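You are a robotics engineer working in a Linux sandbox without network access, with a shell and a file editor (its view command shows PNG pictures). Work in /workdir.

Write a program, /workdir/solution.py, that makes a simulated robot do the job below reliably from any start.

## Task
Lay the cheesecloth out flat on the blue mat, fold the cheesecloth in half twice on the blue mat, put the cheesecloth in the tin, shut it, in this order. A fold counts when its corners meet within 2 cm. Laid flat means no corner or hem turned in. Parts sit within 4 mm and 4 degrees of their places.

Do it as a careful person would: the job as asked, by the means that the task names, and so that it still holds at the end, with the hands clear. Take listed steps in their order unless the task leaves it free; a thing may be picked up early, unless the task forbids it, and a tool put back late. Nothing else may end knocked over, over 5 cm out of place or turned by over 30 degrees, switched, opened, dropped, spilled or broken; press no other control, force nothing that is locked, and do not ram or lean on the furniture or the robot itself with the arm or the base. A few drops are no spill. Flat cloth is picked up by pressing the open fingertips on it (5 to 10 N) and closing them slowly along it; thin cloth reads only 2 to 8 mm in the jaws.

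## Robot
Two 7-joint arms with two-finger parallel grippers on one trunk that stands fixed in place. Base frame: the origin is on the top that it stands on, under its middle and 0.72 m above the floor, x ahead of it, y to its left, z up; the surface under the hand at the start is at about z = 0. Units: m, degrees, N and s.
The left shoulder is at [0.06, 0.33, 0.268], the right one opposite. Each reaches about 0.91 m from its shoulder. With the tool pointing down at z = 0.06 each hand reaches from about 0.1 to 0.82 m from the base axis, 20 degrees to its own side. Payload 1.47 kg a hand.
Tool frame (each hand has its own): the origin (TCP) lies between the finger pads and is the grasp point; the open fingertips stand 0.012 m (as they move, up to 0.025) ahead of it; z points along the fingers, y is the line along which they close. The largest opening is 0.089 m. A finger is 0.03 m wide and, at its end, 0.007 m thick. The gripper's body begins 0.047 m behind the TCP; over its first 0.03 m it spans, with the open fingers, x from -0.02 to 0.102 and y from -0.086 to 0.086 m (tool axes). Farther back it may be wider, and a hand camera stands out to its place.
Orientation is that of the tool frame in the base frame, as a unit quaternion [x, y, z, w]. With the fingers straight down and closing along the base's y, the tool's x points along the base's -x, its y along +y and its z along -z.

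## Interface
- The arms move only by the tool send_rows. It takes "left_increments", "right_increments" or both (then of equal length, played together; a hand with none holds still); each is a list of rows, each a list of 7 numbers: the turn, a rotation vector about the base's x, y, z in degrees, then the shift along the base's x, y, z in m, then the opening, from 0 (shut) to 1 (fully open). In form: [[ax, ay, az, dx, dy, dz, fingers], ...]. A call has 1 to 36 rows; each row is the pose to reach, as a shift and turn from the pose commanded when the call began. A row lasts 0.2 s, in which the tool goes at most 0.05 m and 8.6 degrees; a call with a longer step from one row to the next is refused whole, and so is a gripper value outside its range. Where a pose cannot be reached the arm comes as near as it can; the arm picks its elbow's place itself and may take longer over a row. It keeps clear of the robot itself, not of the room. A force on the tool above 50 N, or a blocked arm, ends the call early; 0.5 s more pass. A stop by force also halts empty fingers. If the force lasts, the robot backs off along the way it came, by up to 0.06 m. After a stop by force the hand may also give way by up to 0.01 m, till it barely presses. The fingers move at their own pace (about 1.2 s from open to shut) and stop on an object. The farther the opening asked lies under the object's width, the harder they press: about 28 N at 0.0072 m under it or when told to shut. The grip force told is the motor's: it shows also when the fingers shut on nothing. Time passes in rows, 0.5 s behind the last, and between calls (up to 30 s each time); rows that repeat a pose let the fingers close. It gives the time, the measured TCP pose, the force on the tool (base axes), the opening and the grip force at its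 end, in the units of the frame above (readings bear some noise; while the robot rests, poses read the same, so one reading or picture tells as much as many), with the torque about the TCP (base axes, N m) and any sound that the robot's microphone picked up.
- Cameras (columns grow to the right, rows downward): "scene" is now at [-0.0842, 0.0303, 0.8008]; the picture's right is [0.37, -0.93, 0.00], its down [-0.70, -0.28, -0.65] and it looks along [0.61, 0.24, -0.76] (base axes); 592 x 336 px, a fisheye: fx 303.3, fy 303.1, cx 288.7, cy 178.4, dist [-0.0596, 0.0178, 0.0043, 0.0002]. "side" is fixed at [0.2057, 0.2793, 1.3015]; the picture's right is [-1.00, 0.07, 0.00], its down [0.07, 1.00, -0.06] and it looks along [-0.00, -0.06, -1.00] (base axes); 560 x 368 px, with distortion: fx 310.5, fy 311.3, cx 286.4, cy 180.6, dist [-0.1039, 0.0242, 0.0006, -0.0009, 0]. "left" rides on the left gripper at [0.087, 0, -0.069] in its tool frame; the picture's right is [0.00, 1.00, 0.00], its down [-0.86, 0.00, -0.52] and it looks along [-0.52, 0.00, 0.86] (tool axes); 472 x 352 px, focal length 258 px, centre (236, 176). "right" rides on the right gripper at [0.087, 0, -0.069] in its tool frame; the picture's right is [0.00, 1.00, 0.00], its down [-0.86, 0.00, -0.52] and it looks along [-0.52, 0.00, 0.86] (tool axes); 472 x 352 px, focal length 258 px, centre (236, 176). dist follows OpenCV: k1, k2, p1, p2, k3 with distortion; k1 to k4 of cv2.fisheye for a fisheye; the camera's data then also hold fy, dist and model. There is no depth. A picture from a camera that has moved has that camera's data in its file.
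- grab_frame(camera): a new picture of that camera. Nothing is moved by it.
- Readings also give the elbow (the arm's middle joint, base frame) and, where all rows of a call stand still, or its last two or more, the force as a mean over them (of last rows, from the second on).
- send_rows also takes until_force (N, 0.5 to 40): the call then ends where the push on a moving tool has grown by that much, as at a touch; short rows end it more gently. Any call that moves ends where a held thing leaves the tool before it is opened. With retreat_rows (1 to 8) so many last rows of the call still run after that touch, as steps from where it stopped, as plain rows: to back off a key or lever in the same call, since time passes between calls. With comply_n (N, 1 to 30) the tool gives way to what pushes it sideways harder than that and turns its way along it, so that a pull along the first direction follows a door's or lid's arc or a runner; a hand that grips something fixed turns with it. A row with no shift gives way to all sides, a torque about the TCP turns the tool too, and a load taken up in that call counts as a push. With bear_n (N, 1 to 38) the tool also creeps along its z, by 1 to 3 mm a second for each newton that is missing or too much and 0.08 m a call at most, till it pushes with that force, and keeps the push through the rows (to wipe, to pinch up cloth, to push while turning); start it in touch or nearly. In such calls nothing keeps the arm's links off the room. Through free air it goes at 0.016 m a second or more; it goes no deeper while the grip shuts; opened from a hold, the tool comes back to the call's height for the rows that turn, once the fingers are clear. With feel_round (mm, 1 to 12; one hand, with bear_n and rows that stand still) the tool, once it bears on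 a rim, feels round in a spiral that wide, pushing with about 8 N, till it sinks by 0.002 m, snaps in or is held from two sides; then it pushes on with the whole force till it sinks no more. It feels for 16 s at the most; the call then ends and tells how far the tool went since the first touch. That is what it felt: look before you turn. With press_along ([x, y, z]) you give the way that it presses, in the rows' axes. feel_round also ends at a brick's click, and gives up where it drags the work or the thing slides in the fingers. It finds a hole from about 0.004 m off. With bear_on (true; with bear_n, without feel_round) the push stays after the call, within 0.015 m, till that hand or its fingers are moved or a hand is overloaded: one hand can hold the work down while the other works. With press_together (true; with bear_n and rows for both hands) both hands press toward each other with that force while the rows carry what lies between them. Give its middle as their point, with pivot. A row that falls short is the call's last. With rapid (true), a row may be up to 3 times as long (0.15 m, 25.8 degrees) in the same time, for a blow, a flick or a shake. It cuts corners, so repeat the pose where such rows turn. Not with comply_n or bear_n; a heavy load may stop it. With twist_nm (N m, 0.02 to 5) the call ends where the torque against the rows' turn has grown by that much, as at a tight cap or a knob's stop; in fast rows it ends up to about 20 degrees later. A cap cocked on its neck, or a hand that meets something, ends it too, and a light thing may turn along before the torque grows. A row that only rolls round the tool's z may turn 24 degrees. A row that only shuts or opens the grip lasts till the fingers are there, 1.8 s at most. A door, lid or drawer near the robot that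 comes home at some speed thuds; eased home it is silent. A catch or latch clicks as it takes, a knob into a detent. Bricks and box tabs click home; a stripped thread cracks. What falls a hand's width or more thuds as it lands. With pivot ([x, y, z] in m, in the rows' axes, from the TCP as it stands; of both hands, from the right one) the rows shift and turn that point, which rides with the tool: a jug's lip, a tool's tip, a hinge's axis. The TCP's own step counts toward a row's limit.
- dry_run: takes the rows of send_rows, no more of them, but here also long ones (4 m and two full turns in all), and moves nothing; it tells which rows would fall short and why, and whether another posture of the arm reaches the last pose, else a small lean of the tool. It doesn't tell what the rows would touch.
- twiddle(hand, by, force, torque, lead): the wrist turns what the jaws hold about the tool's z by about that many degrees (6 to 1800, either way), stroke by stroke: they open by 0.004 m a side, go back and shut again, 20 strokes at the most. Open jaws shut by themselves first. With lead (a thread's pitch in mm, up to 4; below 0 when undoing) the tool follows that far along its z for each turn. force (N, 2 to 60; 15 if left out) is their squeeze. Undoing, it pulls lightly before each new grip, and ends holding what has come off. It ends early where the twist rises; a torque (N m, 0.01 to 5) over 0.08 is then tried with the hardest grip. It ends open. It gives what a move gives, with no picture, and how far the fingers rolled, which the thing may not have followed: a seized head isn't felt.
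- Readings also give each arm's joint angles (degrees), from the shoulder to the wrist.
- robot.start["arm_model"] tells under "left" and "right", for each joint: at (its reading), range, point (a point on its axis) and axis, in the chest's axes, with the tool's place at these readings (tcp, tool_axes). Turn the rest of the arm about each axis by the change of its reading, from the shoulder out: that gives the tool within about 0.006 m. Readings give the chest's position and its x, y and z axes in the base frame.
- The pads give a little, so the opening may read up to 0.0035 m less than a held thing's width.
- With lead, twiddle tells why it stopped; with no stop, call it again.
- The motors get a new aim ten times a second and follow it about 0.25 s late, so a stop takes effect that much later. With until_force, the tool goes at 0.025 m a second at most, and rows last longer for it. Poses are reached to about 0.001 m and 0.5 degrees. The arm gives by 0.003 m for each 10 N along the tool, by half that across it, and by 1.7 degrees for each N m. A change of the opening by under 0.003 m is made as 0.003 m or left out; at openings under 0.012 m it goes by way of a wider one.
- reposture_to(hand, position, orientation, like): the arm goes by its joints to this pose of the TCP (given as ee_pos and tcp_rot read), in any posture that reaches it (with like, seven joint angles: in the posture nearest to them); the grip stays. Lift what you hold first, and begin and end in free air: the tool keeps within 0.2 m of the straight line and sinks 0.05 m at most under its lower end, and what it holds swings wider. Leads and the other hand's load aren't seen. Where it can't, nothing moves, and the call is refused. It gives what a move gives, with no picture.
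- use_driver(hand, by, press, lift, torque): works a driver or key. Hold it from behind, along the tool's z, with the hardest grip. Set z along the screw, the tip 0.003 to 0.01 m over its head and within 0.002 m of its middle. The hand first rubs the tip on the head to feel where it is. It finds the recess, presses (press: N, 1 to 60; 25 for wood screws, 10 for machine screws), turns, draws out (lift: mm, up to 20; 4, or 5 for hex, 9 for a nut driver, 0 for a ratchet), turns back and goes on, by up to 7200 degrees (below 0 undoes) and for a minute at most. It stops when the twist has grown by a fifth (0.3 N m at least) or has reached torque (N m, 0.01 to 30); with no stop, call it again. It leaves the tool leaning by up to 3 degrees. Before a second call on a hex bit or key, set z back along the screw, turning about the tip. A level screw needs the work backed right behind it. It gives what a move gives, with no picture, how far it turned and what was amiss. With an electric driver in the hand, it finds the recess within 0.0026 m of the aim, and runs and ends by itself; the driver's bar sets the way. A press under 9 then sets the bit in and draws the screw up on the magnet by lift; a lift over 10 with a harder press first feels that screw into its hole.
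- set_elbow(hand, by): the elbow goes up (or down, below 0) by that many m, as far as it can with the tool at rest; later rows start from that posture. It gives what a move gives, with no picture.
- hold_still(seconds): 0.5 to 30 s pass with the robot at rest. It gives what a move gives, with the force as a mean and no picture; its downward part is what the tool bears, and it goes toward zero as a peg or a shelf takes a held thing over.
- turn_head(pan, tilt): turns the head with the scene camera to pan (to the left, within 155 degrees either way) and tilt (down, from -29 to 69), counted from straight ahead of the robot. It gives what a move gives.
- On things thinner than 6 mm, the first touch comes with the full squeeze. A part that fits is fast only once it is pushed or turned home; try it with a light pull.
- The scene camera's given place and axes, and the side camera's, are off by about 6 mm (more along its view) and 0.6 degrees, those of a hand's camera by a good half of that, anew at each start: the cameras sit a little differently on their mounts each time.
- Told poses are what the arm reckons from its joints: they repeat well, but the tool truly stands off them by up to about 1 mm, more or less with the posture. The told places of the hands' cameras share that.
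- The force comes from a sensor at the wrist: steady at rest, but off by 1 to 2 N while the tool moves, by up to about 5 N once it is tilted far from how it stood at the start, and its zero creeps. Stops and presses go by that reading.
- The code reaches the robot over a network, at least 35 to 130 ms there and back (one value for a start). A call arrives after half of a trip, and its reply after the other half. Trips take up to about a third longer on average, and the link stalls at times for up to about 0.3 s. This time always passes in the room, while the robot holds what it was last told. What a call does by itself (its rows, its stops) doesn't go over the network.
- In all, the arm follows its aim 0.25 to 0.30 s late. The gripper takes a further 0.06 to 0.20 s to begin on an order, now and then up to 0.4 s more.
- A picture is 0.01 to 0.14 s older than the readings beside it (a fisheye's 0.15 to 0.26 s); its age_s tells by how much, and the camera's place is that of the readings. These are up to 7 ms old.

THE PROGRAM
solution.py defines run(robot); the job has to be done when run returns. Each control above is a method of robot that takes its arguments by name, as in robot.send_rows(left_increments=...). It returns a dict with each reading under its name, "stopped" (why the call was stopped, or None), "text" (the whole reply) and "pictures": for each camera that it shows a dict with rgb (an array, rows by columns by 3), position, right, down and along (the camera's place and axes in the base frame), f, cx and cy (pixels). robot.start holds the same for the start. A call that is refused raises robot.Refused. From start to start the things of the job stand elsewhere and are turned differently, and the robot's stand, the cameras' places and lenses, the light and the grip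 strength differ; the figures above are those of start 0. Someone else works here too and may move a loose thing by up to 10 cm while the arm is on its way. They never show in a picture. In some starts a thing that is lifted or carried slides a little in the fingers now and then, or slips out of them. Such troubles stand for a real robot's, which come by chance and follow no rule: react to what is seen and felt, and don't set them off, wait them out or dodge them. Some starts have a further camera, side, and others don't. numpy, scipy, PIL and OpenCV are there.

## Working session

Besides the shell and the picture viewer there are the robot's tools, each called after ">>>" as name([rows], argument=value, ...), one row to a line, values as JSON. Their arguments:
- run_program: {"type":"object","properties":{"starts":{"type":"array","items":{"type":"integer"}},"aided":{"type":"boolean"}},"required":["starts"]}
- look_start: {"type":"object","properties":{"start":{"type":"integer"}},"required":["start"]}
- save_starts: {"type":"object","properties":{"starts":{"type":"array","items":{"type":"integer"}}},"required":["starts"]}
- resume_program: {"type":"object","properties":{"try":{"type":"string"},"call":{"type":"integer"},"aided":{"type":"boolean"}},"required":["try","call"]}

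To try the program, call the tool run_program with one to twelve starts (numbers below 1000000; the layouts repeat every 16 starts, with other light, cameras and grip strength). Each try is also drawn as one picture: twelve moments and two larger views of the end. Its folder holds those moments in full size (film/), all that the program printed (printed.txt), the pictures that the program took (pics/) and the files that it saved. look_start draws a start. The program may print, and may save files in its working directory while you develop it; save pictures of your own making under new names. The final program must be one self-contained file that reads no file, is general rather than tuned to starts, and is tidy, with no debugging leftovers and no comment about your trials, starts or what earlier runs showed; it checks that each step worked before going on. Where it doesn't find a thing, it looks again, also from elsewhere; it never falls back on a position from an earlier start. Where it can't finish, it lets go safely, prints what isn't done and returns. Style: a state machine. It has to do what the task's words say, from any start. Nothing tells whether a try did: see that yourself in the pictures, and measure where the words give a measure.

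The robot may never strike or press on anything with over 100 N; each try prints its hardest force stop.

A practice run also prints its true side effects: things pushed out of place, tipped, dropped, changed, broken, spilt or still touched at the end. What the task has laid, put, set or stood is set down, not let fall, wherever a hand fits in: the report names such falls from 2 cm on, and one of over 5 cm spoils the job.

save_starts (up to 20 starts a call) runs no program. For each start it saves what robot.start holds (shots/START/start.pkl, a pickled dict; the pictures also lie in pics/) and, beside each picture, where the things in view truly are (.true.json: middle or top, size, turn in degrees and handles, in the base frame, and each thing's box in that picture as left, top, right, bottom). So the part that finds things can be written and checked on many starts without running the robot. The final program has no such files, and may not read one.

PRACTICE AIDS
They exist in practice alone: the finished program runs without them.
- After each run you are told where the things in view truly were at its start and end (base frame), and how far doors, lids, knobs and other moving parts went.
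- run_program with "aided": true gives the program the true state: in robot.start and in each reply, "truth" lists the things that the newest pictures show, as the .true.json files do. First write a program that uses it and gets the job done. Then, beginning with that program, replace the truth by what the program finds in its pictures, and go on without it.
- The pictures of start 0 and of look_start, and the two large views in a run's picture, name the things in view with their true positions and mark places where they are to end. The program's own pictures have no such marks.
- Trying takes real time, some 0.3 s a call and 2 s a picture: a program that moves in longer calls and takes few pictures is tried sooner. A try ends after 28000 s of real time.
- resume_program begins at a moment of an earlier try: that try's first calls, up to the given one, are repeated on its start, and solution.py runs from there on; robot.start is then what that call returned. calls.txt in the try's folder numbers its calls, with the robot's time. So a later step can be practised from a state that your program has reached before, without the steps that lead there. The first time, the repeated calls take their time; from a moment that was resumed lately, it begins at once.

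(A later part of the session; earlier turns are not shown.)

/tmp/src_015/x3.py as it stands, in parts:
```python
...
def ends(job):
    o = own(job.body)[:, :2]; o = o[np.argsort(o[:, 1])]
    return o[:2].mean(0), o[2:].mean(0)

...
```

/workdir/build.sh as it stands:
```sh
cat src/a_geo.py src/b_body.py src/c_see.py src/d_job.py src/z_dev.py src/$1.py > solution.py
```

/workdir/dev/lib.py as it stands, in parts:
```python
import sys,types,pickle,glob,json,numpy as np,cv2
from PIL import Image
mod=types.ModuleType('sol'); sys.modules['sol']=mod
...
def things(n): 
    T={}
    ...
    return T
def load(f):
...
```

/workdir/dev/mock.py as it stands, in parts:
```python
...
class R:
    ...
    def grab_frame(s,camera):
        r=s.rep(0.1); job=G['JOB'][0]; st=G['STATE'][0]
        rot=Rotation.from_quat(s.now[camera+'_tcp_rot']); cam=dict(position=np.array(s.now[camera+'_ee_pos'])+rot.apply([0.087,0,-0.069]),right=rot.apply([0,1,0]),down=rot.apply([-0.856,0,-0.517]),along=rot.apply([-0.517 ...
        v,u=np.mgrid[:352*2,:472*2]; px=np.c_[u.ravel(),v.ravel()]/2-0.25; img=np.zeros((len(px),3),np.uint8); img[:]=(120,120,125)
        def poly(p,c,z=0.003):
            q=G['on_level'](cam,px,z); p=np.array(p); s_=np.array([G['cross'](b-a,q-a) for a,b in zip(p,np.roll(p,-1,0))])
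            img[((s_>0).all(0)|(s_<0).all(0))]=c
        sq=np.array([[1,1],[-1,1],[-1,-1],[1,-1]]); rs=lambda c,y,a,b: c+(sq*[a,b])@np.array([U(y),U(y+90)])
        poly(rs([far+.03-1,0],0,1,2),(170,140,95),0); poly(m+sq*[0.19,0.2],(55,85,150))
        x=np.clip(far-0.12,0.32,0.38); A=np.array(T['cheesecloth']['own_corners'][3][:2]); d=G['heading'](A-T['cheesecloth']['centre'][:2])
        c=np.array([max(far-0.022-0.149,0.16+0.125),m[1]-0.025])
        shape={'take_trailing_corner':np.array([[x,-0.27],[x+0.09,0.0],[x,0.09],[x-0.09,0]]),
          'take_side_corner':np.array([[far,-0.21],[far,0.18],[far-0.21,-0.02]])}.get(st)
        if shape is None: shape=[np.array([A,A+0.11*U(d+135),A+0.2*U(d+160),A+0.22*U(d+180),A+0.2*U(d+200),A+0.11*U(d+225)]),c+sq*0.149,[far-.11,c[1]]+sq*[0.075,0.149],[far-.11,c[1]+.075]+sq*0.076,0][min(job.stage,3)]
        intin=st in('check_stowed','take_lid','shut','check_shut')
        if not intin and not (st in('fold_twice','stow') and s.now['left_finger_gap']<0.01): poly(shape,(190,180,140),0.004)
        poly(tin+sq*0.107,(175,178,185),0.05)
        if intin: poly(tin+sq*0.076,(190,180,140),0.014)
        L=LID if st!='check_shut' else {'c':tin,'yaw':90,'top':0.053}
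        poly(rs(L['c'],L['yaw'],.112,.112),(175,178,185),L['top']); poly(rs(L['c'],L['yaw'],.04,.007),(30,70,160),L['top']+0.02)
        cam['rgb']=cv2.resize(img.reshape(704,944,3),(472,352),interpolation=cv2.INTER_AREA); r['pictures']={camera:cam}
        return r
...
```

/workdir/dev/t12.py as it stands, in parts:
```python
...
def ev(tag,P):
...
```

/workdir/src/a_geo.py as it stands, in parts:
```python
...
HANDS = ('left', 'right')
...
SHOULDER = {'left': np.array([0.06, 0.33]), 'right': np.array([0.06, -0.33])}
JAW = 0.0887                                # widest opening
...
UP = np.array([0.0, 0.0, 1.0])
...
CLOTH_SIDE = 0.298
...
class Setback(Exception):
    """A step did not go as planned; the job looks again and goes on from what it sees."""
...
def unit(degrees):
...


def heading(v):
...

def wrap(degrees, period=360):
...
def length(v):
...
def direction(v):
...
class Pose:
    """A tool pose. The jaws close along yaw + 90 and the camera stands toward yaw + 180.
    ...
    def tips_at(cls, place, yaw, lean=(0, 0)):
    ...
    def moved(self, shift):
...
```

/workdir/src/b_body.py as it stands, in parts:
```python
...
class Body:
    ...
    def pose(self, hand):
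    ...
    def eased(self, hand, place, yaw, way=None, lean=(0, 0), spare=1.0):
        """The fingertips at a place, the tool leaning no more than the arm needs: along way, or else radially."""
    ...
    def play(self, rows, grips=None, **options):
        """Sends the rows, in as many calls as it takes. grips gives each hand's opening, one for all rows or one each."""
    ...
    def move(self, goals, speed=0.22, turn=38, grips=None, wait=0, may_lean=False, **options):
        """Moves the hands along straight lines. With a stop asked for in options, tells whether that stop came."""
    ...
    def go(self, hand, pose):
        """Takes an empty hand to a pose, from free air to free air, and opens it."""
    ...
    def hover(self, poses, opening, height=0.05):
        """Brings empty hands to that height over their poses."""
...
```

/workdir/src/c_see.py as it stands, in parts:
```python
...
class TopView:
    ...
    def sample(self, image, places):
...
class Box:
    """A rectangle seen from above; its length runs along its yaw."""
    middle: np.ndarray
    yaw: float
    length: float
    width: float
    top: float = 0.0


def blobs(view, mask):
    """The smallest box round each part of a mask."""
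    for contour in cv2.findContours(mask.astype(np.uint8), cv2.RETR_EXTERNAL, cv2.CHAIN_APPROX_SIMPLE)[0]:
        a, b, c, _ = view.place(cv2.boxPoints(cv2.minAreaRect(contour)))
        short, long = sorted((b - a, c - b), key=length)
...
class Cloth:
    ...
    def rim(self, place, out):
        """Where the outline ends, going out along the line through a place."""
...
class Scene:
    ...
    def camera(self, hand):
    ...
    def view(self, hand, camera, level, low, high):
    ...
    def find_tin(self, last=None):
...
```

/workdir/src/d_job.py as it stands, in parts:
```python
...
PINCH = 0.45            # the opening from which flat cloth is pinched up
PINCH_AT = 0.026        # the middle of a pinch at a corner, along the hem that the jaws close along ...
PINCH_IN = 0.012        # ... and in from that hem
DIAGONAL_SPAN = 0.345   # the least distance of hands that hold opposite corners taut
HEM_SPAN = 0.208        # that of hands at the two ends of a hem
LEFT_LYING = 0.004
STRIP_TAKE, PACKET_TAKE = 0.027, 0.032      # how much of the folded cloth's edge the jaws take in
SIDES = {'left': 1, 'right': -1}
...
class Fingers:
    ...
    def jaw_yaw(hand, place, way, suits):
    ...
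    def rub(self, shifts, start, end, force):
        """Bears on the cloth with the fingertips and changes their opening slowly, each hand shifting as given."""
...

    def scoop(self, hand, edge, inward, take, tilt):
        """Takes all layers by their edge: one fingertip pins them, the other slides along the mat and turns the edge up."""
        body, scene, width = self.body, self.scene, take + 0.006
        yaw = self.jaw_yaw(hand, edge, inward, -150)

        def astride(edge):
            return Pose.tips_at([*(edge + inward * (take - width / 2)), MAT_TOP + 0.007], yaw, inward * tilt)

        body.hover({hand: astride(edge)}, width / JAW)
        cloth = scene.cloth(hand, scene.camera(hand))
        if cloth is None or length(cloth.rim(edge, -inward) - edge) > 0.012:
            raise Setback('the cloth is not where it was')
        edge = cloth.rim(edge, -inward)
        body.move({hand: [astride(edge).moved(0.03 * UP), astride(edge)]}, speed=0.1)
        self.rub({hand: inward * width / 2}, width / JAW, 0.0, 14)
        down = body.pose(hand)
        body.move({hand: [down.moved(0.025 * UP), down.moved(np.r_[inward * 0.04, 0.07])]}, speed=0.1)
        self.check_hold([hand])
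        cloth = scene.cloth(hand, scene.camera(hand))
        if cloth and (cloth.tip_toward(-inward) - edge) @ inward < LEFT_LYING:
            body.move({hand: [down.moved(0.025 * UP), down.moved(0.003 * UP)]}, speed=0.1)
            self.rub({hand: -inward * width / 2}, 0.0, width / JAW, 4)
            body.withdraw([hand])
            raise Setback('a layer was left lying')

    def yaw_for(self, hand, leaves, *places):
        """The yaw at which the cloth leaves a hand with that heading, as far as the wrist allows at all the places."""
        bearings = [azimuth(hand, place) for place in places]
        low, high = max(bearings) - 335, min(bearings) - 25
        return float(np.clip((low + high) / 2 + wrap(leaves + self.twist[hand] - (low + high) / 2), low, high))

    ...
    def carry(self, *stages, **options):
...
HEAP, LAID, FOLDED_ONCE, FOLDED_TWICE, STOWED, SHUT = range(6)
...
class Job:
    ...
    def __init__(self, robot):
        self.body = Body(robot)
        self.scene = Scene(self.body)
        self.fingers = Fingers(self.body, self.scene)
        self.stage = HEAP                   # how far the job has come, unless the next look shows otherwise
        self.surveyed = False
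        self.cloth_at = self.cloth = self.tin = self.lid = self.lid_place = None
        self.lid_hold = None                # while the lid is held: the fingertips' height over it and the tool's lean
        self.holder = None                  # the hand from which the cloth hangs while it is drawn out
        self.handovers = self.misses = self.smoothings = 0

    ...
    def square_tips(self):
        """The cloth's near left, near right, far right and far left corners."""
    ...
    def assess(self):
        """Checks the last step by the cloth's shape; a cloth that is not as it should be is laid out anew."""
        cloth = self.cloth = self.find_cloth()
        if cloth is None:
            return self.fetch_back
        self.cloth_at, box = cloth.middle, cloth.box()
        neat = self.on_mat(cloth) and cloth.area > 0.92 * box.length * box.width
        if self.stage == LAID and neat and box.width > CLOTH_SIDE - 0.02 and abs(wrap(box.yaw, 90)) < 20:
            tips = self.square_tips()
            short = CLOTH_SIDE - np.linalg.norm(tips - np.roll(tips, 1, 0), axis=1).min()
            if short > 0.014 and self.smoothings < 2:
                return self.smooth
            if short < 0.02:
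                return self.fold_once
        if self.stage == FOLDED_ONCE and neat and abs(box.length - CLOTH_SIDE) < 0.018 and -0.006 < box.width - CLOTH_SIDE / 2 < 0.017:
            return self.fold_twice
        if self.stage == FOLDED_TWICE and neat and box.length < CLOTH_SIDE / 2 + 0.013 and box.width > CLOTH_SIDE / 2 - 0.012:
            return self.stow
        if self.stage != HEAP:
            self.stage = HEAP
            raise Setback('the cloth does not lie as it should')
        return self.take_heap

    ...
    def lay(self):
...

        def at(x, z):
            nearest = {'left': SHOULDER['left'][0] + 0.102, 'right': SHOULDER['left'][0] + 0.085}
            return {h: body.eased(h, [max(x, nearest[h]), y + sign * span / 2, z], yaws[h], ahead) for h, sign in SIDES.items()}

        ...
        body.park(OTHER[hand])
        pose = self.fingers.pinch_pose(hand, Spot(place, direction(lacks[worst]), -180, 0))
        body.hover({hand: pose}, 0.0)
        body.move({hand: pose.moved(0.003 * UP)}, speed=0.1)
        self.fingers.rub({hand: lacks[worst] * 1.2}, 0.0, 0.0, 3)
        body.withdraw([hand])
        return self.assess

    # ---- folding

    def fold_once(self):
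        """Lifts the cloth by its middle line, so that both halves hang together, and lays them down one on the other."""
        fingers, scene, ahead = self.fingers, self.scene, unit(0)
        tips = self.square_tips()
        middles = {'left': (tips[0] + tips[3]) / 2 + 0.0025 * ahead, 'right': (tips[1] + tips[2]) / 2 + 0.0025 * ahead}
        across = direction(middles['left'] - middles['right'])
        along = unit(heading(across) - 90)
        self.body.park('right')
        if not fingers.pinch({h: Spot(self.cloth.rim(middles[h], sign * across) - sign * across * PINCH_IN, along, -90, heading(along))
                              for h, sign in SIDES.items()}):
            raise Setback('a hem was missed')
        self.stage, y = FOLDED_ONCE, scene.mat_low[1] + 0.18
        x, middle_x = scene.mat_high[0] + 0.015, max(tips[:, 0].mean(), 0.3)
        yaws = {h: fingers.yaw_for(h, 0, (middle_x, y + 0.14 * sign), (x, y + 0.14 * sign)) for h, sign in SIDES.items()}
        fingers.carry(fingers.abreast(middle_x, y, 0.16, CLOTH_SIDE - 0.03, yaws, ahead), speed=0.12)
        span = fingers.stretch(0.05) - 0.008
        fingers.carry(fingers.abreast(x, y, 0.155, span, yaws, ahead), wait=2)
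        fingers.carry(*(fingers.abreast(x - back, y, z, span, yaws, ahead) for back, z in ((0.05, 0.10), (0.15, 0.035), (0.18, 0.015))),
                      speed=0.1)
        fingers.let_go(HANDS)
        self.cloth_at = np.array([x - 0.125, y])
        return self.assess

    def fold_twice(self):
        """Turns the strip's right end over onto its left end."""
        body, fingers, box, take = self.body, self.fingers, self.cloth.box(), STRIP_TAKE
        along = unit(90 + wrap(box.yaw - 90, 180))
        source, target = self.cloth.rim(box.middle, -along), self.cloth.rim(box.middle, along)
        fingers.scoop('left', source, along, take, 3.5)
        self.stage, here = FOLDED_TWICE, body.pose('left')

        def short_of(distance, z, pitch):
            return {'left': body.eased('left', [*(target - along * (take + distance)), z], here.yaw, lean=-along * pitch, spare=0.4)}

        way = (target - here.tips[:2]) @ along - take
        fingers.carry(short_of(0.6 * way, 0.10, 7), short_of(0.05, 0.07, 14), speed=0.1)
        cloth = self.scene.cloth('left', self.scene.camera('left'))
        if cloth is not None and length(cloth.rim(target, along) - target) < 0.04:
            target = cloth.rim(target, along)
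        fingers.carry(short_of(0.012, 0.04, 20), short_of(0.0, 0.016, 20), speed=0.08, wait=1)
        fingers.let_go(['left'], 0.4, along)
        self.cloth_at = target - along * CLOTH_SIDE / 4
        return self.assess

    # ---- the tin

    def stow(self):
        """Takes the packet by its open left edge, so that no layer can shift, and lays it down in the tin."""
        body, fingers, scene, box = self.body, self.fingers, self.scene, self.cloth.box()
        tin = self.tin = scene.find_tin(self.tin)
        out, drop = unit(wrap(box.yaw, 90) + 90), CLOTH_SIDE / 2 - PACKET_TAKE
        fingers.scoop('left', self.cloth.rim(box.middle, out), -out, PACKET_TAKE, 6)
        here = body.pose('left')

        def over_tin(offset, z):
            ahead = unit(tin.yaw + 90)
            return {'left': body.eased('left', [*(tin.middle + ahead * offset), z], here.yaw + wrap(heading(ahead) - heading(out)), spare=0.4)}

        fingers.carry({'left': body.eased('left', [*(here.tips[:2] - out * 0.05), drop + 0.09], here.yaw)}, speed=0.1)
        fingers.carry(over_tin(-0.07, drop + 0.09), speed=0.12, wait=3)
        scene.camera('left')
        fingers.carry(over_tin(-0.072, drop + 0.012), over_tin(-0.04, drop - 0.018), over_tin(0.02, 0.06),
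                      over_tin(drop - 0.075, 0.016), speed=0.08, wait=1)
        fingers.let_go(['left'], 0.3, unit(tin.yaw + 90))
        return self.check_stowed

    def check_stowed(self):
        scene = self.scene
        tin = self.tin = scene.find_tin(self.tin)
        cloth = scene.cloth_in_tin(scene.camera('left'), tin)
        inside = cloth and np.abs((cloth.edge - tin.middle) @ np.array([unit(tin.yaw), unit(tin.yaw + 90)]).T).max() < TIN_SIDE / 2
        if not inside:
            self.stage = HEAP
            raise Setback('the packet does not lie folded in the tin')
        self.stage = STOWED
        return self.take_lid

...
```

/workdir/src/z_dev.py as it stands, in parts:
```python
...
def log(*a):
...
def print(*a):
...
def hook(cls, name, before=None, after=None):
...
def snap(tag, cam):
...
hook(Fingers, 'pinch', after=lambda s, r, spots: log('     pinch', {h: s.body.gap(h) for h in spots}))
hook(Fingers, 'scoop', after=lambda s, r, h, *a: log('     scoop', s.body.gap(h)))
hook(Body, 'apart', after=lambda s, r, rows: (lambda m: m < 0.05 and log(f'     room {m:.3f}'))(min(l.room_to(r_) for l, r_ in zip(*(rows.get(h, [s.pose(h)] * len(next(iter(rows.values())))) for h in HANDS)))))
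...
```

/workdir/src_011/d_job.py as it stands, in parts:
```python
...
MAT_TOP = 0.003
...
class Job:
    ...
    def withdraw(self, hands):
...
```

```bash
cd /workdir/dev; cat > t13.py <<'E'
from t12 import *
for xf,yl in ((0.405,0.05),(0.45,0.05),(0.48,-0.05)):
  print('far edge',xf,'mat low',yl)
  def P(y,z,pl,pr,ol,orr):
    return {'left':Pose.tips_at([xf-0.02,y,z],-180,(-ol,pl)),'right':Pose.tips_at([xf-0.135,y,z],0,(orr,pr))}
  for ol,orr in ((2,2),(4,4),(0,8),(8,0),(6,6)): ev(f'scoop{ol},{orr}',P(yl+0.04,0.005,3.5,3.5,ol,orr))
  ev('drag',P(yl-0.1,0.13,0,10,8,8))
  for pl,pr,ol,orr in ((-20,0,8,8),(-25,-10,10,10),(-25,-15,15,15),(-20,-20,15,15),(-30,-15,5,15)): ev(f'l{pl},{pr},{ol},{orr}',P(yl+0.15,0.02,pl,pr,ol,orr))
  for pl,pr,ol,orr in ((-25,0,10,10),(-25,15,10,10)): ev(f'L{pl},{pr},{ol},{orr}',P(yl+0.29,0.02,pl,pr,ol,orr))
E
python3 t13.py
```

```text
[[-175.0, 175.0], [-116.0, 118.0], [-175.0, 175.0], [-3.0, 181.0], [-175.0, 175.0], [-95.0, 178.0], [-175.0, 175.0]]
far edge 0.405 mat low 0.05
scoop2,2   hands 0.034 Larm-Rhand -0.005 Rarm-Lhand 0.085 arms 0.066 | l J4 139 J6 33 J7 40 el [0.15 0.26 0.54] e0 | r J4 133 J6 25 J7 -116 el [ 0.12 -0.21  0.53] e0
scoop4,4   hands 0.044 Larm-Rhand 0.009 Rarm-Lhand 0.099 arms 0.074 | l J4 137 J6 35 J7 37 el [0.15 0.26 0.54] e0 | r J4 134 J6 24 J7 -112 el [ 0.12 -0.21  0.53] e0
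scoop0,8   hands 0.044 Larm-Rhand 0.014 Rarm-Lhand 0.088 arms 0.074 | l J4 141 J6 30 J7 42 el [0.15 0.26 0.55] e0 | r J4 135 J6 22 J7 -102 el [ 0.12 -0.21  0.53] e0
scoop8,0   hands 0.044 Larm-Rhand 0.005 Rarm-Lhand 0.106 arms 0.073 | l J4 134 J6 40 J7 33 el [0.16 0.26 0.54] e0 | r J4 132 J6 27 J7 -120 el [ 0.12 -0.2   0.53] e0
scoop6,6   hands 0.053 Larm-Rhand 0.020 Rarm-Lhand 0.111 arms 0.082 | l J4 136 J6 37 J7 35 el [0.16 0.26 0.54] e0 | r J4 134 J6 23 J7 -107 el [ 0.12 -0.21  0.53] e0
drag       hands 0.064 Larm-Rhand 0.073 Rarm-Lhand 0.162 arms 0.147 | l J4 110 J6 61 J7 43 el [0.15 0.24 0.54] e0 | r J4 160 J6 35 J7 -126 el [ 0.01 -0.4   0.55] e0
l-20,0,8,8 hands 0.069 Larm-Rhand 0.031 Rarm-Lhand 0.164 arms 0.094 | l J4 149 J6 38 J7 -19 el [0.13 0.32 0.56] e0 | r J4 107 J6 40 J7 -100 el [ 0.12 -0.14  0.49] e0
l-25,-10,10,10 hands 0.075 Larm-Rhand 0.029 Rarm-Lhand 0.164 arms 0.072 | l J4 147 J6 42 J7 -26 el [0.14 0.32 0.55] e0 | r J4 95 J6 55 J7 -97 el [ 0.12 -0.12  0.47] e0
l-25,-15,15,15 hands 0.090 Larm-Rhand 0.048 Rarm-Lhand 0.184 arms 0.079 | l J4 142 J6 48 J7 -23 el [0.16 0.32 0.55] e0 | r J4 89 J6 62 J7 -93 el [ 0.12 -0.11  0.45] e0
l-20,-20,15,15 hands 0.089 Larm-Rhand 0.044 Rarm-Lhand 0.173 arms 0.061 | l J4 143 J6 46 J7 -16 el [0.15 0.31 0.55] e0 | r J4 82 J6 71 J7 -94 el [ 0.12 -0.09  0.44] e0
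l-30,-15,5,15 hands 0.074 Larm-Rhand 0.035 Rarm-Lhand 0.161 arms 0.064 | l J4 150 J6 40 J7 -38 el [0.13 0.32 0.56] e0 | r J4 89 J6 62 J7 -93 el [ 0.12 -0.11  0.45] e0
L-25,0,10,10 hands 0.080 Larm-Rhand 0.036 Rarm-Lhand 0.185 arms 0.058 | l J4 143 J6 50 J7 -37 el [0.15 0.35 0.55] e0 | r J4 61 J6 60 J7 -99 el [ 0.13 -0.06  0.38] e0
L-25,15,10,10 hands 0.080 Larm-Rhand 0.036 Rarm-Lhand 0.198 arms 0.104 | l J4 143 J6 50 J7 -37 el [0.15 0.35 0.55] e0 | r J4 87 J6 30 J7 -98 el [ 0.13 -0.09  0.43] e0
far edge 0.45 mat low 0.05
scoop2,2   hands 0.034 Larm-Rhand -0.009 Rarm-Lhand 0.090 arms 0.063 | l J4 131 J6 35 J7 36 el [0.17 0.25 0.53] e0 | r J4 128 J6 27 J7 -121 el [ 0.14 -0.2   0.52] e0
scoop4,4   hands 0.044 Larm-Rhand 0.003 Rarm-Lhand 0.104 arms 0.073 | l J4 129 J6 38 J7 34 el [0.18 0.25 0.53] e0 | r J4 129 J6 26 J7 -118 el [ 0.14 -0.2   0.52] e0
scoop0,8   hands 0.044 Larm-Rhand 0.008 Rarm-Lhand 0.095 arms 0.073 | l J4 133 J6 33 J7 39 el [0.17 0.26 0.53] e0 | r J4 131 J6 23 J7 -108 el [ 0.13 -0.2   0.53] e0
scoop8,0   hands 0.044 Larm-Rhand -0.001 Rarm-Lhand 0.110 arms 0.069 | l J4 126 J6 43 J7 31 el [0.19 0.25 0.52] e0 | r J4 127 J6 29 J7 -125 el [ 0.14 -0.2   0.52] e0
scoop6,6   hands 0.053 Larm-Rhand 0.014 Rarm-Lhand 0.117 arms 0.081 | l J4 128 J6 40 J7 32 el [0.18 0.25 0.53] e0 | r J4 130 J6 24 J7 -113 el [ 0.14 -0.2   0.53] e0
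drag       hands 0.064 Larm-Rhand 0.069 Rarm-Lhand 0.166 arms 0.145 | l J4 102 J6 64 J7 40 el [0.17 0.23 0.52] e0 | r J4 155 J6 33 J7 -134 el [ 0.02 -0.37  0.56] e0
l-20,0,8,8 hands 0.069 Larm-Rhand 0.029 Rarm-Lhand 0.168 arms 0.094 | l J4 140 J6 40 J7 -18 el [0.16 0.31 0.55] e0 | r J4 103 J6 41 J7 -105 el [ 0.14 -0.14  0.48] e0
l-25,-10,10,10 hands 0.075 Larm-Rhand 0.025 Rarm-Lhand 0.167 arms 0.072 | l J4 138 J6 45 J7 -24 el [0.17 0.32 0.54] e0 | r J4 91 J6 56 J7 -101 el [ 0.14 -0.12  0.46] e0
l-25,-15,15,15 hands 0.090 Larm-Rhand 0.055 Rarm-Lhand 0.188 arms 0.080 | l J4 133 J6 51 J7 -21 el [0.19 0.32 0.54] e0 | r J4 86 J6 63 J7 -97 el [ 0.14 -0.1   0.45] e0
l-20,-20,15,15 hands 0.089 Larm-Rhand 0.056 Rarm-Lhand 0.177 arms 0.063 | l J4 133 J6 49 J7 -15 el [0.18 0.31 0.54] e0 | r J4 77 J6 71 J7 -98 el [ 0.14 -0.09  0.42] e0
l-30,-15,5,15 hands 0.074 Larm-Rhand 0.030 Rarm-Lhand 0.165 arms 0.064 | l J4 142 J6 42 J7 -36 el [0.16 0.32 0.55] e0 | r J4 86 J6 63 J7 -97 el [ 0.14 -0.1   0.45] e0
L-25,0,10,10 hands 0.080 Larm-Rhand 0.034 Rarm-Lhand 0.188 arms 0.085 | l J4 135 J6 52 J7 -35 el [0.18 0.36 0.54] e0 | r J4 53 J6 62 J7 -103 el [ 0.15 -0.06  0.36] e0
L-25,15,10,10 hands 0.080 Larm-Rhand 0.081 Rarm-Lhand 0.202 arms 0.128 | l J4 135 J6 52 J7 -35 el [0.18 0.36 0.54] e0 | r J4 83 J6 32 J7 -104 el [ 0.15 -0.09  0.42] e0
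far edge 0.48 mat low -0.05
scoop2,2   hands 0.034 Larm-Rhand -0.002 Rarm-Lhand 0.099 arms 0.074 | l J4 111 J6 43 J7 42 el [0.2  0.21 0.5 ] e0 | r J4 142 J6 22 J7 -134 el [ 0.14 -0.25  0.54] e0
scoop4,4   hands 0.044 Larm-Rhand 0.012 Rarm-Lhand 0.114 arms 0.085 | l J4 109 J6 46 J7 40 el [0.21 0.2  0.49] e0 | r J4 143 J6 20 J7 -130 el [ 0.13 -0.25  0.54] e0
scoop0,8   hands 0.044 Larm-Rhand 0.016 Rarm-Lhand 0.106 arms 0.087 | l J4 113 J6 41 J7 44 el [0.2  0.21 0.5 ] e0 | r J4 145 J6 16 J7 -119 el [ 0.13 -0.25  0.55] e0
scoop8,0   hands 0.044 Larm-Rhand 0.008 Rarm-Lhand 0.119 arms 0.081 | l J4 105 J6 51 J7 37 el [0.22 0.2  0.49] e0 | r J4 140 J6 25 J7 -137 el [ 0.14 -0.24  0.54] e0
scoop6,6   hands 0.053 Larm-Rhand 0.023 Rarm-Lhand 0.128 arms 0.096 | l J4 107 J6 48 J7 39 el [0.21 0.2  0.49] e0 | r J4 144 J6 18 J7 -125 el [ 0.13 -0.25  0.54] e0
drag       hands 0.064 Larm-Rhand 0.076 Rarm-Lhand 0.174 arms 0.149 | l J4 72 J6 74 J7 46 el [0.21 0.16 0.46] e0 | r J4 161 J6 37 J7 -156 el [-0.03 -0.38  0.55] e0
l-20,0,8,8 hands 0.069 Larm-Rhand 0.039 Rarm-Lhand 0.172 arms 0.111 | l J4 129 J6 39 J7 -8 el [0.19 0.28 0.53] e0 | r J4 122 J6 32 J7 -111 el [ 0.14 -0.19  0.52] e0
l-25,-10,10,10 hands 0.075 Larm-Rhand 0.031 Rarm-Lhand 0.170 arms 0.088 | l J4 128 J6 43 J7 -15 el [0.2  0.28 0.53] e0 | r J4 113 J6 46 J7 -104 el [ 0.15 -0.17  0.51] e0
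l-25,-15,15,15 hands 0.090 Larm-Rhand 0.056 Rarm-Lhand 0.188 arms 0.094 | l J4 123 J6 49 J7 -12 el [0.21 0.28 0.52] e0 | r J4 110 J6 51 J7 -97 el [ 0.14 -0.16  0.5 ] e0
l-20,-20,15,15 hands 0.089 Larm-Rhand 0.051 Rarm-Lhand 0.177 arms 0.073 | l J4 123 J6 49 J7 -5 el [0.21 0.28 0.52] e0 | r J4 104 J6 59 J7 -98 el [ 0.14 -0.14  0.49] e0
l-30,-15,5,15 hands 0.074 Larm-Rhand 0.030 Rarm-Lhand 0.166 arms 0.076 | l J4 133 J6 38 J7 -27 el [0.19 0.29 0.53] e0 | r J4 110 J6 51 J7 -97 el [ 0.14 -0.16  0.5 ] e0
L-25,0,10,10 hands 0.080 Larm-Rhand 0.041 Rarm-Lhand 0.190 arms 0.105 | l J4 132 J6 48 J7 -26 el [0.19 0.33 0.54] e0 | r J4 90 J6 45 J7 -105 el [ 0.15 -0.12  0.45] e0
L-25,15,10,10 hands 0.080 Larm-Rhand 0.095 Rarm-Lhand 0.206 arms 0.171 | l J4 132 J6 48 J7 -26 el [0.19 0.33 0.54] e0 | r J4 107 J6 20 J7 -110 el [ 0.15 -0.14  0.48] e0
```

```bash
cd /workdir; cp -r src src_018; python3 - <<'E'
import re
p='src/d_job.py'; s=open(p).read()
def rep(a,b,n=1):
    global s
    assert s.count(a)>=1,a
    s=s.replace(a,b) if n==0 else s.replace(a,b,n)
def between(a,b,new):
    global s
    i=s.index(a); j=s.index(b,i); s=s[:i]+new+s[j:]
rep('PINCH_AT = 0.026 ','PINCH_AT = 0.032 ')
rep('DIAGONAL_SPAN = 0.345 ','DIAGONAL_SPAN = 0.338 ')
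rep('HEM_SPAN = 0.208 ','HEM_SPAN = 0.196 ')
rep("LEFT_LYING = 0.004\nSTRIP_TAKE, PACKET_TAKE = 0.027, 0.032 ","STRIP_TAKE, PACKET_TAKE = 0.03, 0.04 ")
between('    def scoop(self','    def yaw_for(','''    def scoop(self, hand, edge, inward, take, tilt, suits):
        """Takes all layers by their edge: one fingertip pins them, the other slides along the mat and turns the edge up.
        Gives the place of that edge."""
        body, scene, width = self.body, self.scene, take + 0.006
        yaw = self.jaw_yaw(hand, edge, inward, suits)

        def astride(edge):
            return Pose.tips_at([*(edge + inward * (take - width / 2)), MAT_TOP + 0.007], yaw, inward * tilt)

        body.hover({hand: astride(edge)}, width / JAW)
        cloth = scene.cloth(hand, scene.camera(hand))
        if cloth is None or length(cloth.rim(edge, -inward) - edge) > 0.012:
            raise Setback('the cloth is not where it was')
        edge = cloth.rim(edge, -inward)
        body.move({hand: [astride(edge).moved(0.03 * UP), astride(edge)]}, speed=0.1)
        self.rub({hand: inward * width / 2}, width / JAW, 0.0, 14)
        return edge

    def left_lying(self, hand, edge, inward):
        """Whether a layer still lies where the hand has lifted an edge."""
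        cloth = self.scene.cloth(hand, self.scene.camera(hand))
        return cloth is not None and cloth.view.sample(cloth.mask, edge + inward * np.arange(0.005, 0.02, 0.002)[:, None]).mean() > 0.3

    def turn_down(self, hand, outward, sweep):
        """Lets a scooped edge go: the outer finger makes room, and the inner one tips the edge over outward."""
        here, opening = self.body.pose(hand), 0.3
        room = np.r_[outward, 2 * abs(here.rot.apply([0, 1, 0])[2])] * opening * JAW / 2
        rows = [here.moved(room * share) for share in (0.33, 0.67, 1, 1)]
        rows += [here.moved(room + np.r_[outward, 0] * sweep * share) for share in (0.33, 0.67, 1)]
        self.body.play({hand: rows}, {hand: np.array([0.33, 0.67, 1, 1, 1, 1, 1]) * opening})

''')
rep('''        if self.stage == LAID and neat and box.width > CLOTH_SIDE - 0.02 and abs(wrap(box.yaw, 90)) < 20:
            tips = self.square_tips()
            short = CLOTH_SIDE - np.linalg.norm(tips - np.roll(tips, 1, 0), axis=1).min()
            if short > 0.014 and self.smoothings < 2:
                return self.smooth
            if short < 0.02:
                return self.fold_once
''','''        if self.stage == LAID and neat and box.width > CLOTH_SIDE - 0.02 and abs(wrap(box.yaw, 90)) < 20:
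            tips = self.square_tips()
            if CLOTH_SIDE - np.linalg.norm(tips - np.roll(tips, 1, 0), axis=1).min() < 0.03:
                return self.fold_once
''')
rep('self.handovers = self.misses = self.smoothings = 0','self.handovers = self.misses = 0')
between("        def at(x, z):\n            nearest","    # ---- folding",'''        ends = {'left': max(end, SHOULDER['left'][0] + 0.102), 'right': max(end, SHOULDER['left'][0] + 0.09)}

        def at(x, z):
            return {h: body.eased(h, [x[h] if isinstance(x, dict) else x, y + sign * span / 2, z], yaws[h], ahead) for h, sign in SIDES.items()}

        def short_of(distance, z):
            return at({h: ends[h] + distance for h in HANDS}, z)

        fingers.carry(at(beyond, drop + 0.035), at(beyond, drop - 0.035), wait=2)
        fingers.carry(at(scene.edge_x - 0.07, 0.11), short_of(0.08, 0.045), short_of(0.02, 0.028), speed=0.12)
        fingers.carry(short_of(0.0, MAT_TOP + 0.006), speed=0.05)
        fingers.rub({h: unit(90) * sign * PINCH * JAW / 2 for h, sign in SIDES.items()}, 0.0, PINCH, 3)
        body.withdraw(HANDS)
        self.stage, self.cloth_at = LAID, np.array([ends['left'] + drop / 2, y])
        return self.assess

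''')
between("        middles = {'left': (tips[0]","        across =","        middles = {h: tips[far] + direction(tips[near] - tips[far]) * 0.146 for h, near, far in (('left', 0, 3), ('right', 1, 2))}\n")
between("        x, middle_x = scene.mat_high[0] + 0.015","        yaws =","        x, middle_x = min(scene.mat_high[0], 0.47) + 0.06, max(tips[:, 0].mean(), 0.3)\n")
rep("((0.05, 0.10), (0.15, 0.035), (0.18, 0.015))","((0.06, 0.105), (0.16, 0.04), (0.2, 0.015))")
rep("self.cloth_at = np.array([x - 0.125, y])","self.cloth_at = np.array([x - 0.145, y])")
between('    def fold_twice(self','    # ---- the tin','''    def fold_twice(self):
        """Turns the strip's right end over onto its left end: the right hand takes its near corner, the left its far one.
        The hands lean apart, which keeps the right wrist clear of the left forearm."""
        body, fingers, scene, box, take = self.body, self.fingers, self.scene, self.cloth.box(), STRIP_TAKE
        along = unit(90 + wrap(box.yaw - 90, 180))
        ahead = unit(heading(along) - 90)

        def by_corner(cloth, near, end, side):
            return cloth.rim(cloth.rim(near - 0.025 * end, side) - 0.019 * side, end)

        right_end, left_end = self.cloth.rim(box.middle, -along), self.cloth.rim(box.middle, along)
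        body.go('left', body.eased('left', [*(left_end + 0.1 * ahead), 0.12], -180))
        fingers.scoop('right', by_corner(self.cloth, right_end, -along, -ahead), along, take, 3.5, 0)
        first = body.pose('right')
        fingers.carry({'right': Pose.tips_at(first.tips + 0.008 * UP, first.yaw, 14 * (ahead + along))}, turn=25)
        source = fingers.scoop('left', by_corner(self.cloth, right_end, -along, ahead), along, take, 3.5, -180)
        down = {hand: body.pose(hand) for hand in HANDS}
        start, beside = down['left'].tips[:2], (first.tips - down['left'].tips)[:2] @ ahead * ahead

        def at(place, z, left_pitch, right_pitch):
            return {'left': Pose.tips_at([*place, z], down['left'].yaw, left_pitch * along - 8 * ahead),
                    'right': Pose.tips_at([*(place + beside), z], down['right'].yaw, right_pitch * along + 11 * ahead)}

        fingers.carry(at(start + 0.005 * along, 0.025, 0, 14), at(start + 0.05 * along, 0.065, -3, 12), speed=0.1)
        if fingers.left_lying('left', source, along):
            print('LEFT LYING')
        self.stage = FOLDED_TWICE
        target = by_corner(self.cloth, left_end, along, ahead)
        fingers.carry(at((start + target - take * along) / 2, 0.095, -12, 8), at(target - (take + 0.06) * along, 0.075, -20, 4), speed=0.1)
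        cloth = scene.cloth('left', scene.camera('left'))
        if cloth is not None and length(by_corner(cloth, target, along, ahead) - target) < 0.03:
            target = by_corner(cloth, target, along, ahead)
        fingers.carry(at(target - (take + 0.012) * along, 0.04, -25, 0), at(target - take * along, 0.017, -25, 0), speed=0.08, wait=1)
        fingers.turn_down('right', along, 0.022)
        here = body.pose('right')
        body.move({'right': [Pose.tips_at(here.tips + 0.04 * UP, here.yaw, here.lean),
                             Pose.tips_at(here.tips + [0, -0.2, 0.1], here.yaw, here.lean + 15 * along)]})
        fingers.turn_down('left', along, 0.015)
        body.withdraw(['left'])
        self.cloth_at = target - along * CLOTH_SIDE / 4 - ahead * 0.055
        return self.assess

''')
between('    def stow(self','    def check_stowed','''    def stow(self):
        """Takes the packet by its four loose corners, so that none can shift, and lays it down along the tin's diagonal."""
        body, fingers, scene, box = self.body, self.fingers, self.scene, self.cloth.box()
        tin = self.tin = scene.find_tin(self.tin)
        out, drop = unit(wrap(box.yaw, 90) + 45), CLOTH_SIDE / math.sqrt(2) + 0.005 - PACKET_TAKE
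        tip = fingers.scoop('left', self.cloth.rim(box.corner_toward(out), out), -out, PACKET_TAKE, 6, -225)
        here, diagonal = body.pose('left'), unit(tin.yaw + 45)

        def raised(back, z):
            return {'left': body.eased('left', [*(here.tips[:2] - out * back), z], here.yaw)}

        def over_tin(offset, z):
            return {'left': body.eased('left', [*(tin.middle + diagonal * offset), z], here.yaw + wrap(heading(diagonal) - heading(out)), spare=0.4)}

        fingers.carry(raised(0.005, 0.025), raised(0.04, 0.07), speed=0.1)
        if fingers.left_lying('left', tip, -out):
            print('LEFT LYING')
        fingers.carry(raised(0.1, drop + 0.08), speed=0.1)
        fingers.carry(over_tin(-0.1, drop + 0.08), speed=0.12, wait=3)
        scene.camera('left')
        fingers.carry(over_tin(-0.1, drop + 0.025), over_tin(-0.06, drop - 0.025), over_tin(0.025, 0.075), over_tin(0.06, 0.04),
                      over_tin(0.078, 0.014), speed=0.08, wait=1)
        fingers.turn_down('left', diagonal, 0.0)
        body.withdraw(['left'])
        return self.check_stowed

''')
open(p,'w').write(s)
p='src/c_see.py'; s=open(p).read()
rep('''    top: float = 0.0

''','''    top: float = 0.0

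    def corner_toward(self, way):
        axes = unit(self.yaw) * self.length / 2, unit(self.yaw + 90) * self.width / 2
        return self.middle + sum(axis * np.sign(axis @ way) for axis in axes)

''')
open(p,'w').write(s)
E
cat > src/x4.py <<'E'

def setup(job):
    job.MOST_SETBACKS = 2
hook(Fingers, 'turn_down', before=lambda s, hand, *a: snap('land', hand), after=lambda s, r, hand, *a: snap('freed', hand))
hook(Job, 'carry_lid', before=lambda s, *a: snap('lidheld', 'left'), after=lambda s, r, *a: (log('     lid touch', s.body.pose('left').tips, s.lid_hold), snap('lidon', 'left')))
hook(Job, 'let_lid_go', before=lambda s, *a: log('     lid let go', s.body.pose('left').tips))
E
sed -i "s/hook(Fingers, 'scoop', after=lambda s, r, h, \*a: log('     scoop', s.body.gap(h)))/hook(Fingers, 'scoop', after=lambda s, r, h, *a: log('     scoop', s.body.gap(h), h, r))/" src/z_dev.py
sed -i "s/\[far-.11,c\[1\]\]+sq\*\[0.075,0.149\],\[far-.11,c\[1\]+.075\]/[min(far,.47)-.088,c[1]]+sq*[0.077,0.149],[min(far,.47)-.088,c[1]+.075]/; s/and not (st in('fold_twice','stow') and s.now\['left_finger_gap'\]<0.01)/and not (st in('fold_twice','stow') and s.now['left_finger_gap']<0.01)/" dev/mock.py
sh build.sh x4; printf '%s\n' 1 0 4 14 | xargs -P2 -I{} sh -c 'python3 dev/mock.py {} > /tmp/mock{}.txt 2>&1'; tail -n 6 /tmp/mock1.txt /tmp/mock0.txt /tmp/mock4.txt /tmp/mock14.txt; grep -A22 'send_rows.*fold_once' /tmp/mock_start1/moves.txt | tail -n 32 | cut -c1-250
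```

```text
==> /tmp/mock1.txt <==
The cloth lies folded in the shut tin.
['check_shut'] 38

==> /tmp/mock0.txt <==
The cloth lies folded in the shut tin.
['check_shut'] 41

==> /tmp/mock4.txt <==
fold_twice: the right arm cannot go straight to [0.32 0.17 0.14]
The cloth lies folded in the shut tin.
['check_shut'] 43

==> /tmp/mock14.txt <==
The cloth lies folded in the shut tin.
['check_shut'] 40
114.6 +2.2 send_rows move<hover<pinch<fold_once | l [0.2868 0.347  0.0594] -90 [  0. -10.] g39.9 J[-28, -36, 18, 173, 28, 48, 57] F[0.0, 0.0, 0.0] | r [0.287 0.089 0.057] -90 [0. 0.] g39.9 J[62, 14, 0, 126, 0, 40, -28] F[0.0, 0.0, 0.0]
115.8 +1.2 send_rows move<pinch<fold_once | l [0.2868 0.347  0.0094] -90 [  0. -10.] g39.9 J[-25, -21, 19, 174, 34, 31, 53] F[0.0, 0.0, 0.0] | r [0.287 0.089 0.007] -90 [0. 0.] g39.9 J[62, 20, 0, 127, 0, 33, -28] F[0.0, 0.0, 0.0]
118.4 +2.6 send_rows rub<pinch<fold_once | l [0.2868 0.347  0.0094] -90 [  0. -10.] g3.0 J[-25, -21, 19, 174, 34, 31, 53] F[0.0, 0.0, 0.0] | r [0.287 0.089 0.007] -90 [0. 0.] g3.0 J[62, 20, 0, 127, 0, 33, -28] F[0.0, 0.0, 0.0]
119.2 +0.8 send_rows move<pinch<fold_once | l [0.2868 0.347  0.0344] -90 [  0. -10.] g3.0 J[-27, -29, 19, 174, 31, 40, 55] F[0.0, 0.0, 0.0] | r [0.287 0.089 0.032] -90 [0. 0.] g3.0 J[62, 17, 0, 127, 0, 36, -28] F[0.0, 0.0, 0.0]
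121.0 +1.8 send_rows move<carry<fold_once | l [0.3    0.3639 0.16  ] -90 [-15.   0.] g3.0 J[-35, -32, 26, 149, 10, 75, 72] F[0.0, 0.0, 0.0] | r [0.3    0.0959 0.16  ] -90 [0. 0.] g3.0 J[61, 6, 0, 117, 0, 57, -29] F[0.0, 0.0, 0.0]
122.2 +1.2 send_rows move<stretch<fold_once | l [0.3    0.3789 0.16  ] -90 [-15.   0.] g3.0 J[-36, -31, 25, 149, 9, 75, 70] F[0.0, 0.0, 0.0] | r [0.3    0.0809 0.16  ] -90 [0. 0.] g3.0 J[60, 4, -1, 120, 0, 56, -30] F[0.0, 0.0, 0.0]
124.0 +1.8 send_rows move<carry<fold_once | l [0.4752 0.3749 0.155 ] -90 [0. 0.] g3.0 J[-39, -8, 32, 132, 5, 54, 80] F[0.0, 0.0, 0.0] | r [0.4752 0.0849 0.155 ] -90 [0. 0.] g3.0 J[50, 25, -7, 92, 3, 63, -47] F[0.0, 0.0, 0.0]
127.2 +3.2 send_rows move<carry<fold_once | l [0.2752 0.3749 0.015 ] -90 [-10.  -0.] g3.0 J[-36, -19, 30, 169, 13, 38, 71] F[0.0, 0.0, 0.0] | r [0.2752 0.0849 0.015 ] -90 [0. 0.] g3.0 J[64, 18, -2, 129, 1, 33, -28] F[0.0, 0.0, 0.0]
128.8 +1.6 send_rows let_go<fold_once | l [0.2752 0.3749 0.0192] -90 [-10.  -0.] g48.8 J[-36, -20, 30, 169, 13, 40, 71] F[0.0, 0.0, 0.0] | r [0.2752 0.0849 0.015 ] -90 [0. 0.] g48.8 J[64, 18, -2, 129, 1, 33, -28] F[0.0, 0.0, 0.0]
130.0 +1.2 send_rows move<withdraw<let_go<fold_once | l [0.2752 0.3749 0.1092] -90 [-15.  -3.] g48.8 J[-36, -32, 24, 158, 12, 67, 67] F[0.0, 0.0, 0.0] | r [0.2752 0.0849 0.105 ] -90 [0. 0.] g48.8 J[64, 7, -2, 126, 0, 47, -28] F[0.0, 0.0, 0.0]
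133.0 +3.0 reposture_to reposture<go<park<find_cloth<assess | r [ 0.4  -0.42  0.2 ] -180 [0. 0.] g48.8 J[-15, -23, 0, 140, 0, 63, -15] F[0.0, 0.0, 0.0]
133.8 +0.8 send_rows set_grips<go<park<find_cloth<assess | r [ 0.4  -0.42  0.2 ] -180 [0. 0.] g88.7 J[-15, -23, 0, 140, 0, 63, -15] F[0.0, 0.0, 0.0]
136.8 +3.0 reposture_to reposture<go<look<find_cloth<assess | l [0.3805 0.2299 0.246 ] -180 [0. 0.] g48.8 J[17, -28, 0, 136, 0, 72, 17] F[0.0, 0.0, 0.0]
137.6 +0.8 send_rows set_grips<go<look<find_cloth<assess | l [0.3805 0.2299 0.246 ] -180 [0. 0.] g88.7 J[17, -28, 0, 136, 0, 72, 17] F[0.0, 0.0, 0.0]
137.7 +0.1 grab_frame picture<camera<look<find_cloth<assess
139.3 +1.6 send_rows move<go<fold_twice | l [0.427 0.373 0.12 ] -180 [0. 0.] g88.7 J[9, -13, -16, 145, -5, 48, -3] F[0.0, 0.0, 0.0]
142.3 +3.0 reposture_to reposture<hover<scoop<fold_twice | r [0.27  0.089 0.1  ] 0 [0. 0.] g88.7 J[63, 8, 0, 126, 0, 46, -117] F[0.0, 0.0, 0.0]
143.1 +0.8 send_rows move<hover<scoop<fold_twice | r [0.27  0.089 0.06 ] 0 [0. 4.] g36.0 J[63, 10, 0, 131, 3, 35, -119] F[0.0, 0.0, 0.0]
143.2 +0.1 grab_frame picture<camera<scoop<fold_twice
144.4 +1.2 send_rows move<scoop<fold_twice | r [0.27  0.089 0.01 ] -0 [0. 4.] g36.0 J[63, 17, 0, 132, 3, 28, -120] F[0.0, 0.0, 0.0]
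146.8 +2.4 send_rows rub<scoop<fold_twice | r [0.27  0.107 0.01 ] 0 [0. 4.] g3.0 J[63, 19, 1, 129, 3, 29, -119] F[0.0, 0.0, 0.0]
148.2 +1.4 send_rows move<carry<fold_twice | r [0.27  0.107 0.018] -0 [14. 14.] g3.0 J[83, 15, -19, 142, -22, 5, -93] F[0.0, 0.0, 0.0]
150.2 +2.0 send_rows move<hover<scoop<fold_twice | l [0.384 0.089 0.06 ] -180 [0. 4.] g36.0 J[28, 3, 10, 139, -5, 40, 42] F[0.0, 0.0, 0.0]
150.3 +0.1 grab_frame picture<camera<scoop<fold_twice
151.5 +1.2 send_rows move<scoop<fold_twice | l [0.384 0.089 0.01 ] -180 [0. 4.] g36.0 J[28, 10, 9, 141, -9, 31, 45] F[0.0, 0.0, 0.0]
153.9 +2.4 send_rows rub<scoop<fold_twice | l [0.384 0.107 0.01 ] -180 [0. 4.] g3.0 J[27, 9, 9, 143, -8, 31, 42] F[0.0, 0.0, 0.0]
155.7 +1.8 send_rows move<carry<fold_twice | l [0.384 0.157 0.065] -180 [-8. -3.] g3.0 J[17, -1, 8, 143, 9, 45, 18] F[0.0, 0.0, 0.0] | r [0.27  0.157 0.065] -0 [11. 12.] g3.0 J[74, 14, -7, 130, -11, 21, -102] F[0.0, 0.0, 0.0]
155.8 +0.1 grab_frame picture<camera<left_lying<fold_twice
158.0 +2.2 send_rows move<carry<fold_twice | l [0.384 0.283 0.075] -180 [ -8. -20.] g3.0 J[6, -7, -10, 148, 24, 51, -21] F[0.0, 0.0, 0.0] | r [0.27  0.283 0.075] 0 [11.  4.] g3.0 J[78, 37, -5, 89, -9, 48, -100] F[0.0, 0.0, 0.0]
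158.1 +0.1 grab_frame picture<camera<fold_twice
160.1 +2.0 send_rows move<carry<fold_twice | l [0.384 0.343 0.017] -180 [ -8. -25.] g3.0 J[1, 7, -17, 145, 32, 49, -41] F[0.0, 0.0, 0.0] | r [0.27  0.343 0.017] -0 [11. -0.] g3.0 J[79, 59, -4, 60, -8, 59, -100] F[0.0, 0.0, 0.0]
160.2 +0.1 grab_frame picture<snap<<lambda><fold_twice
```

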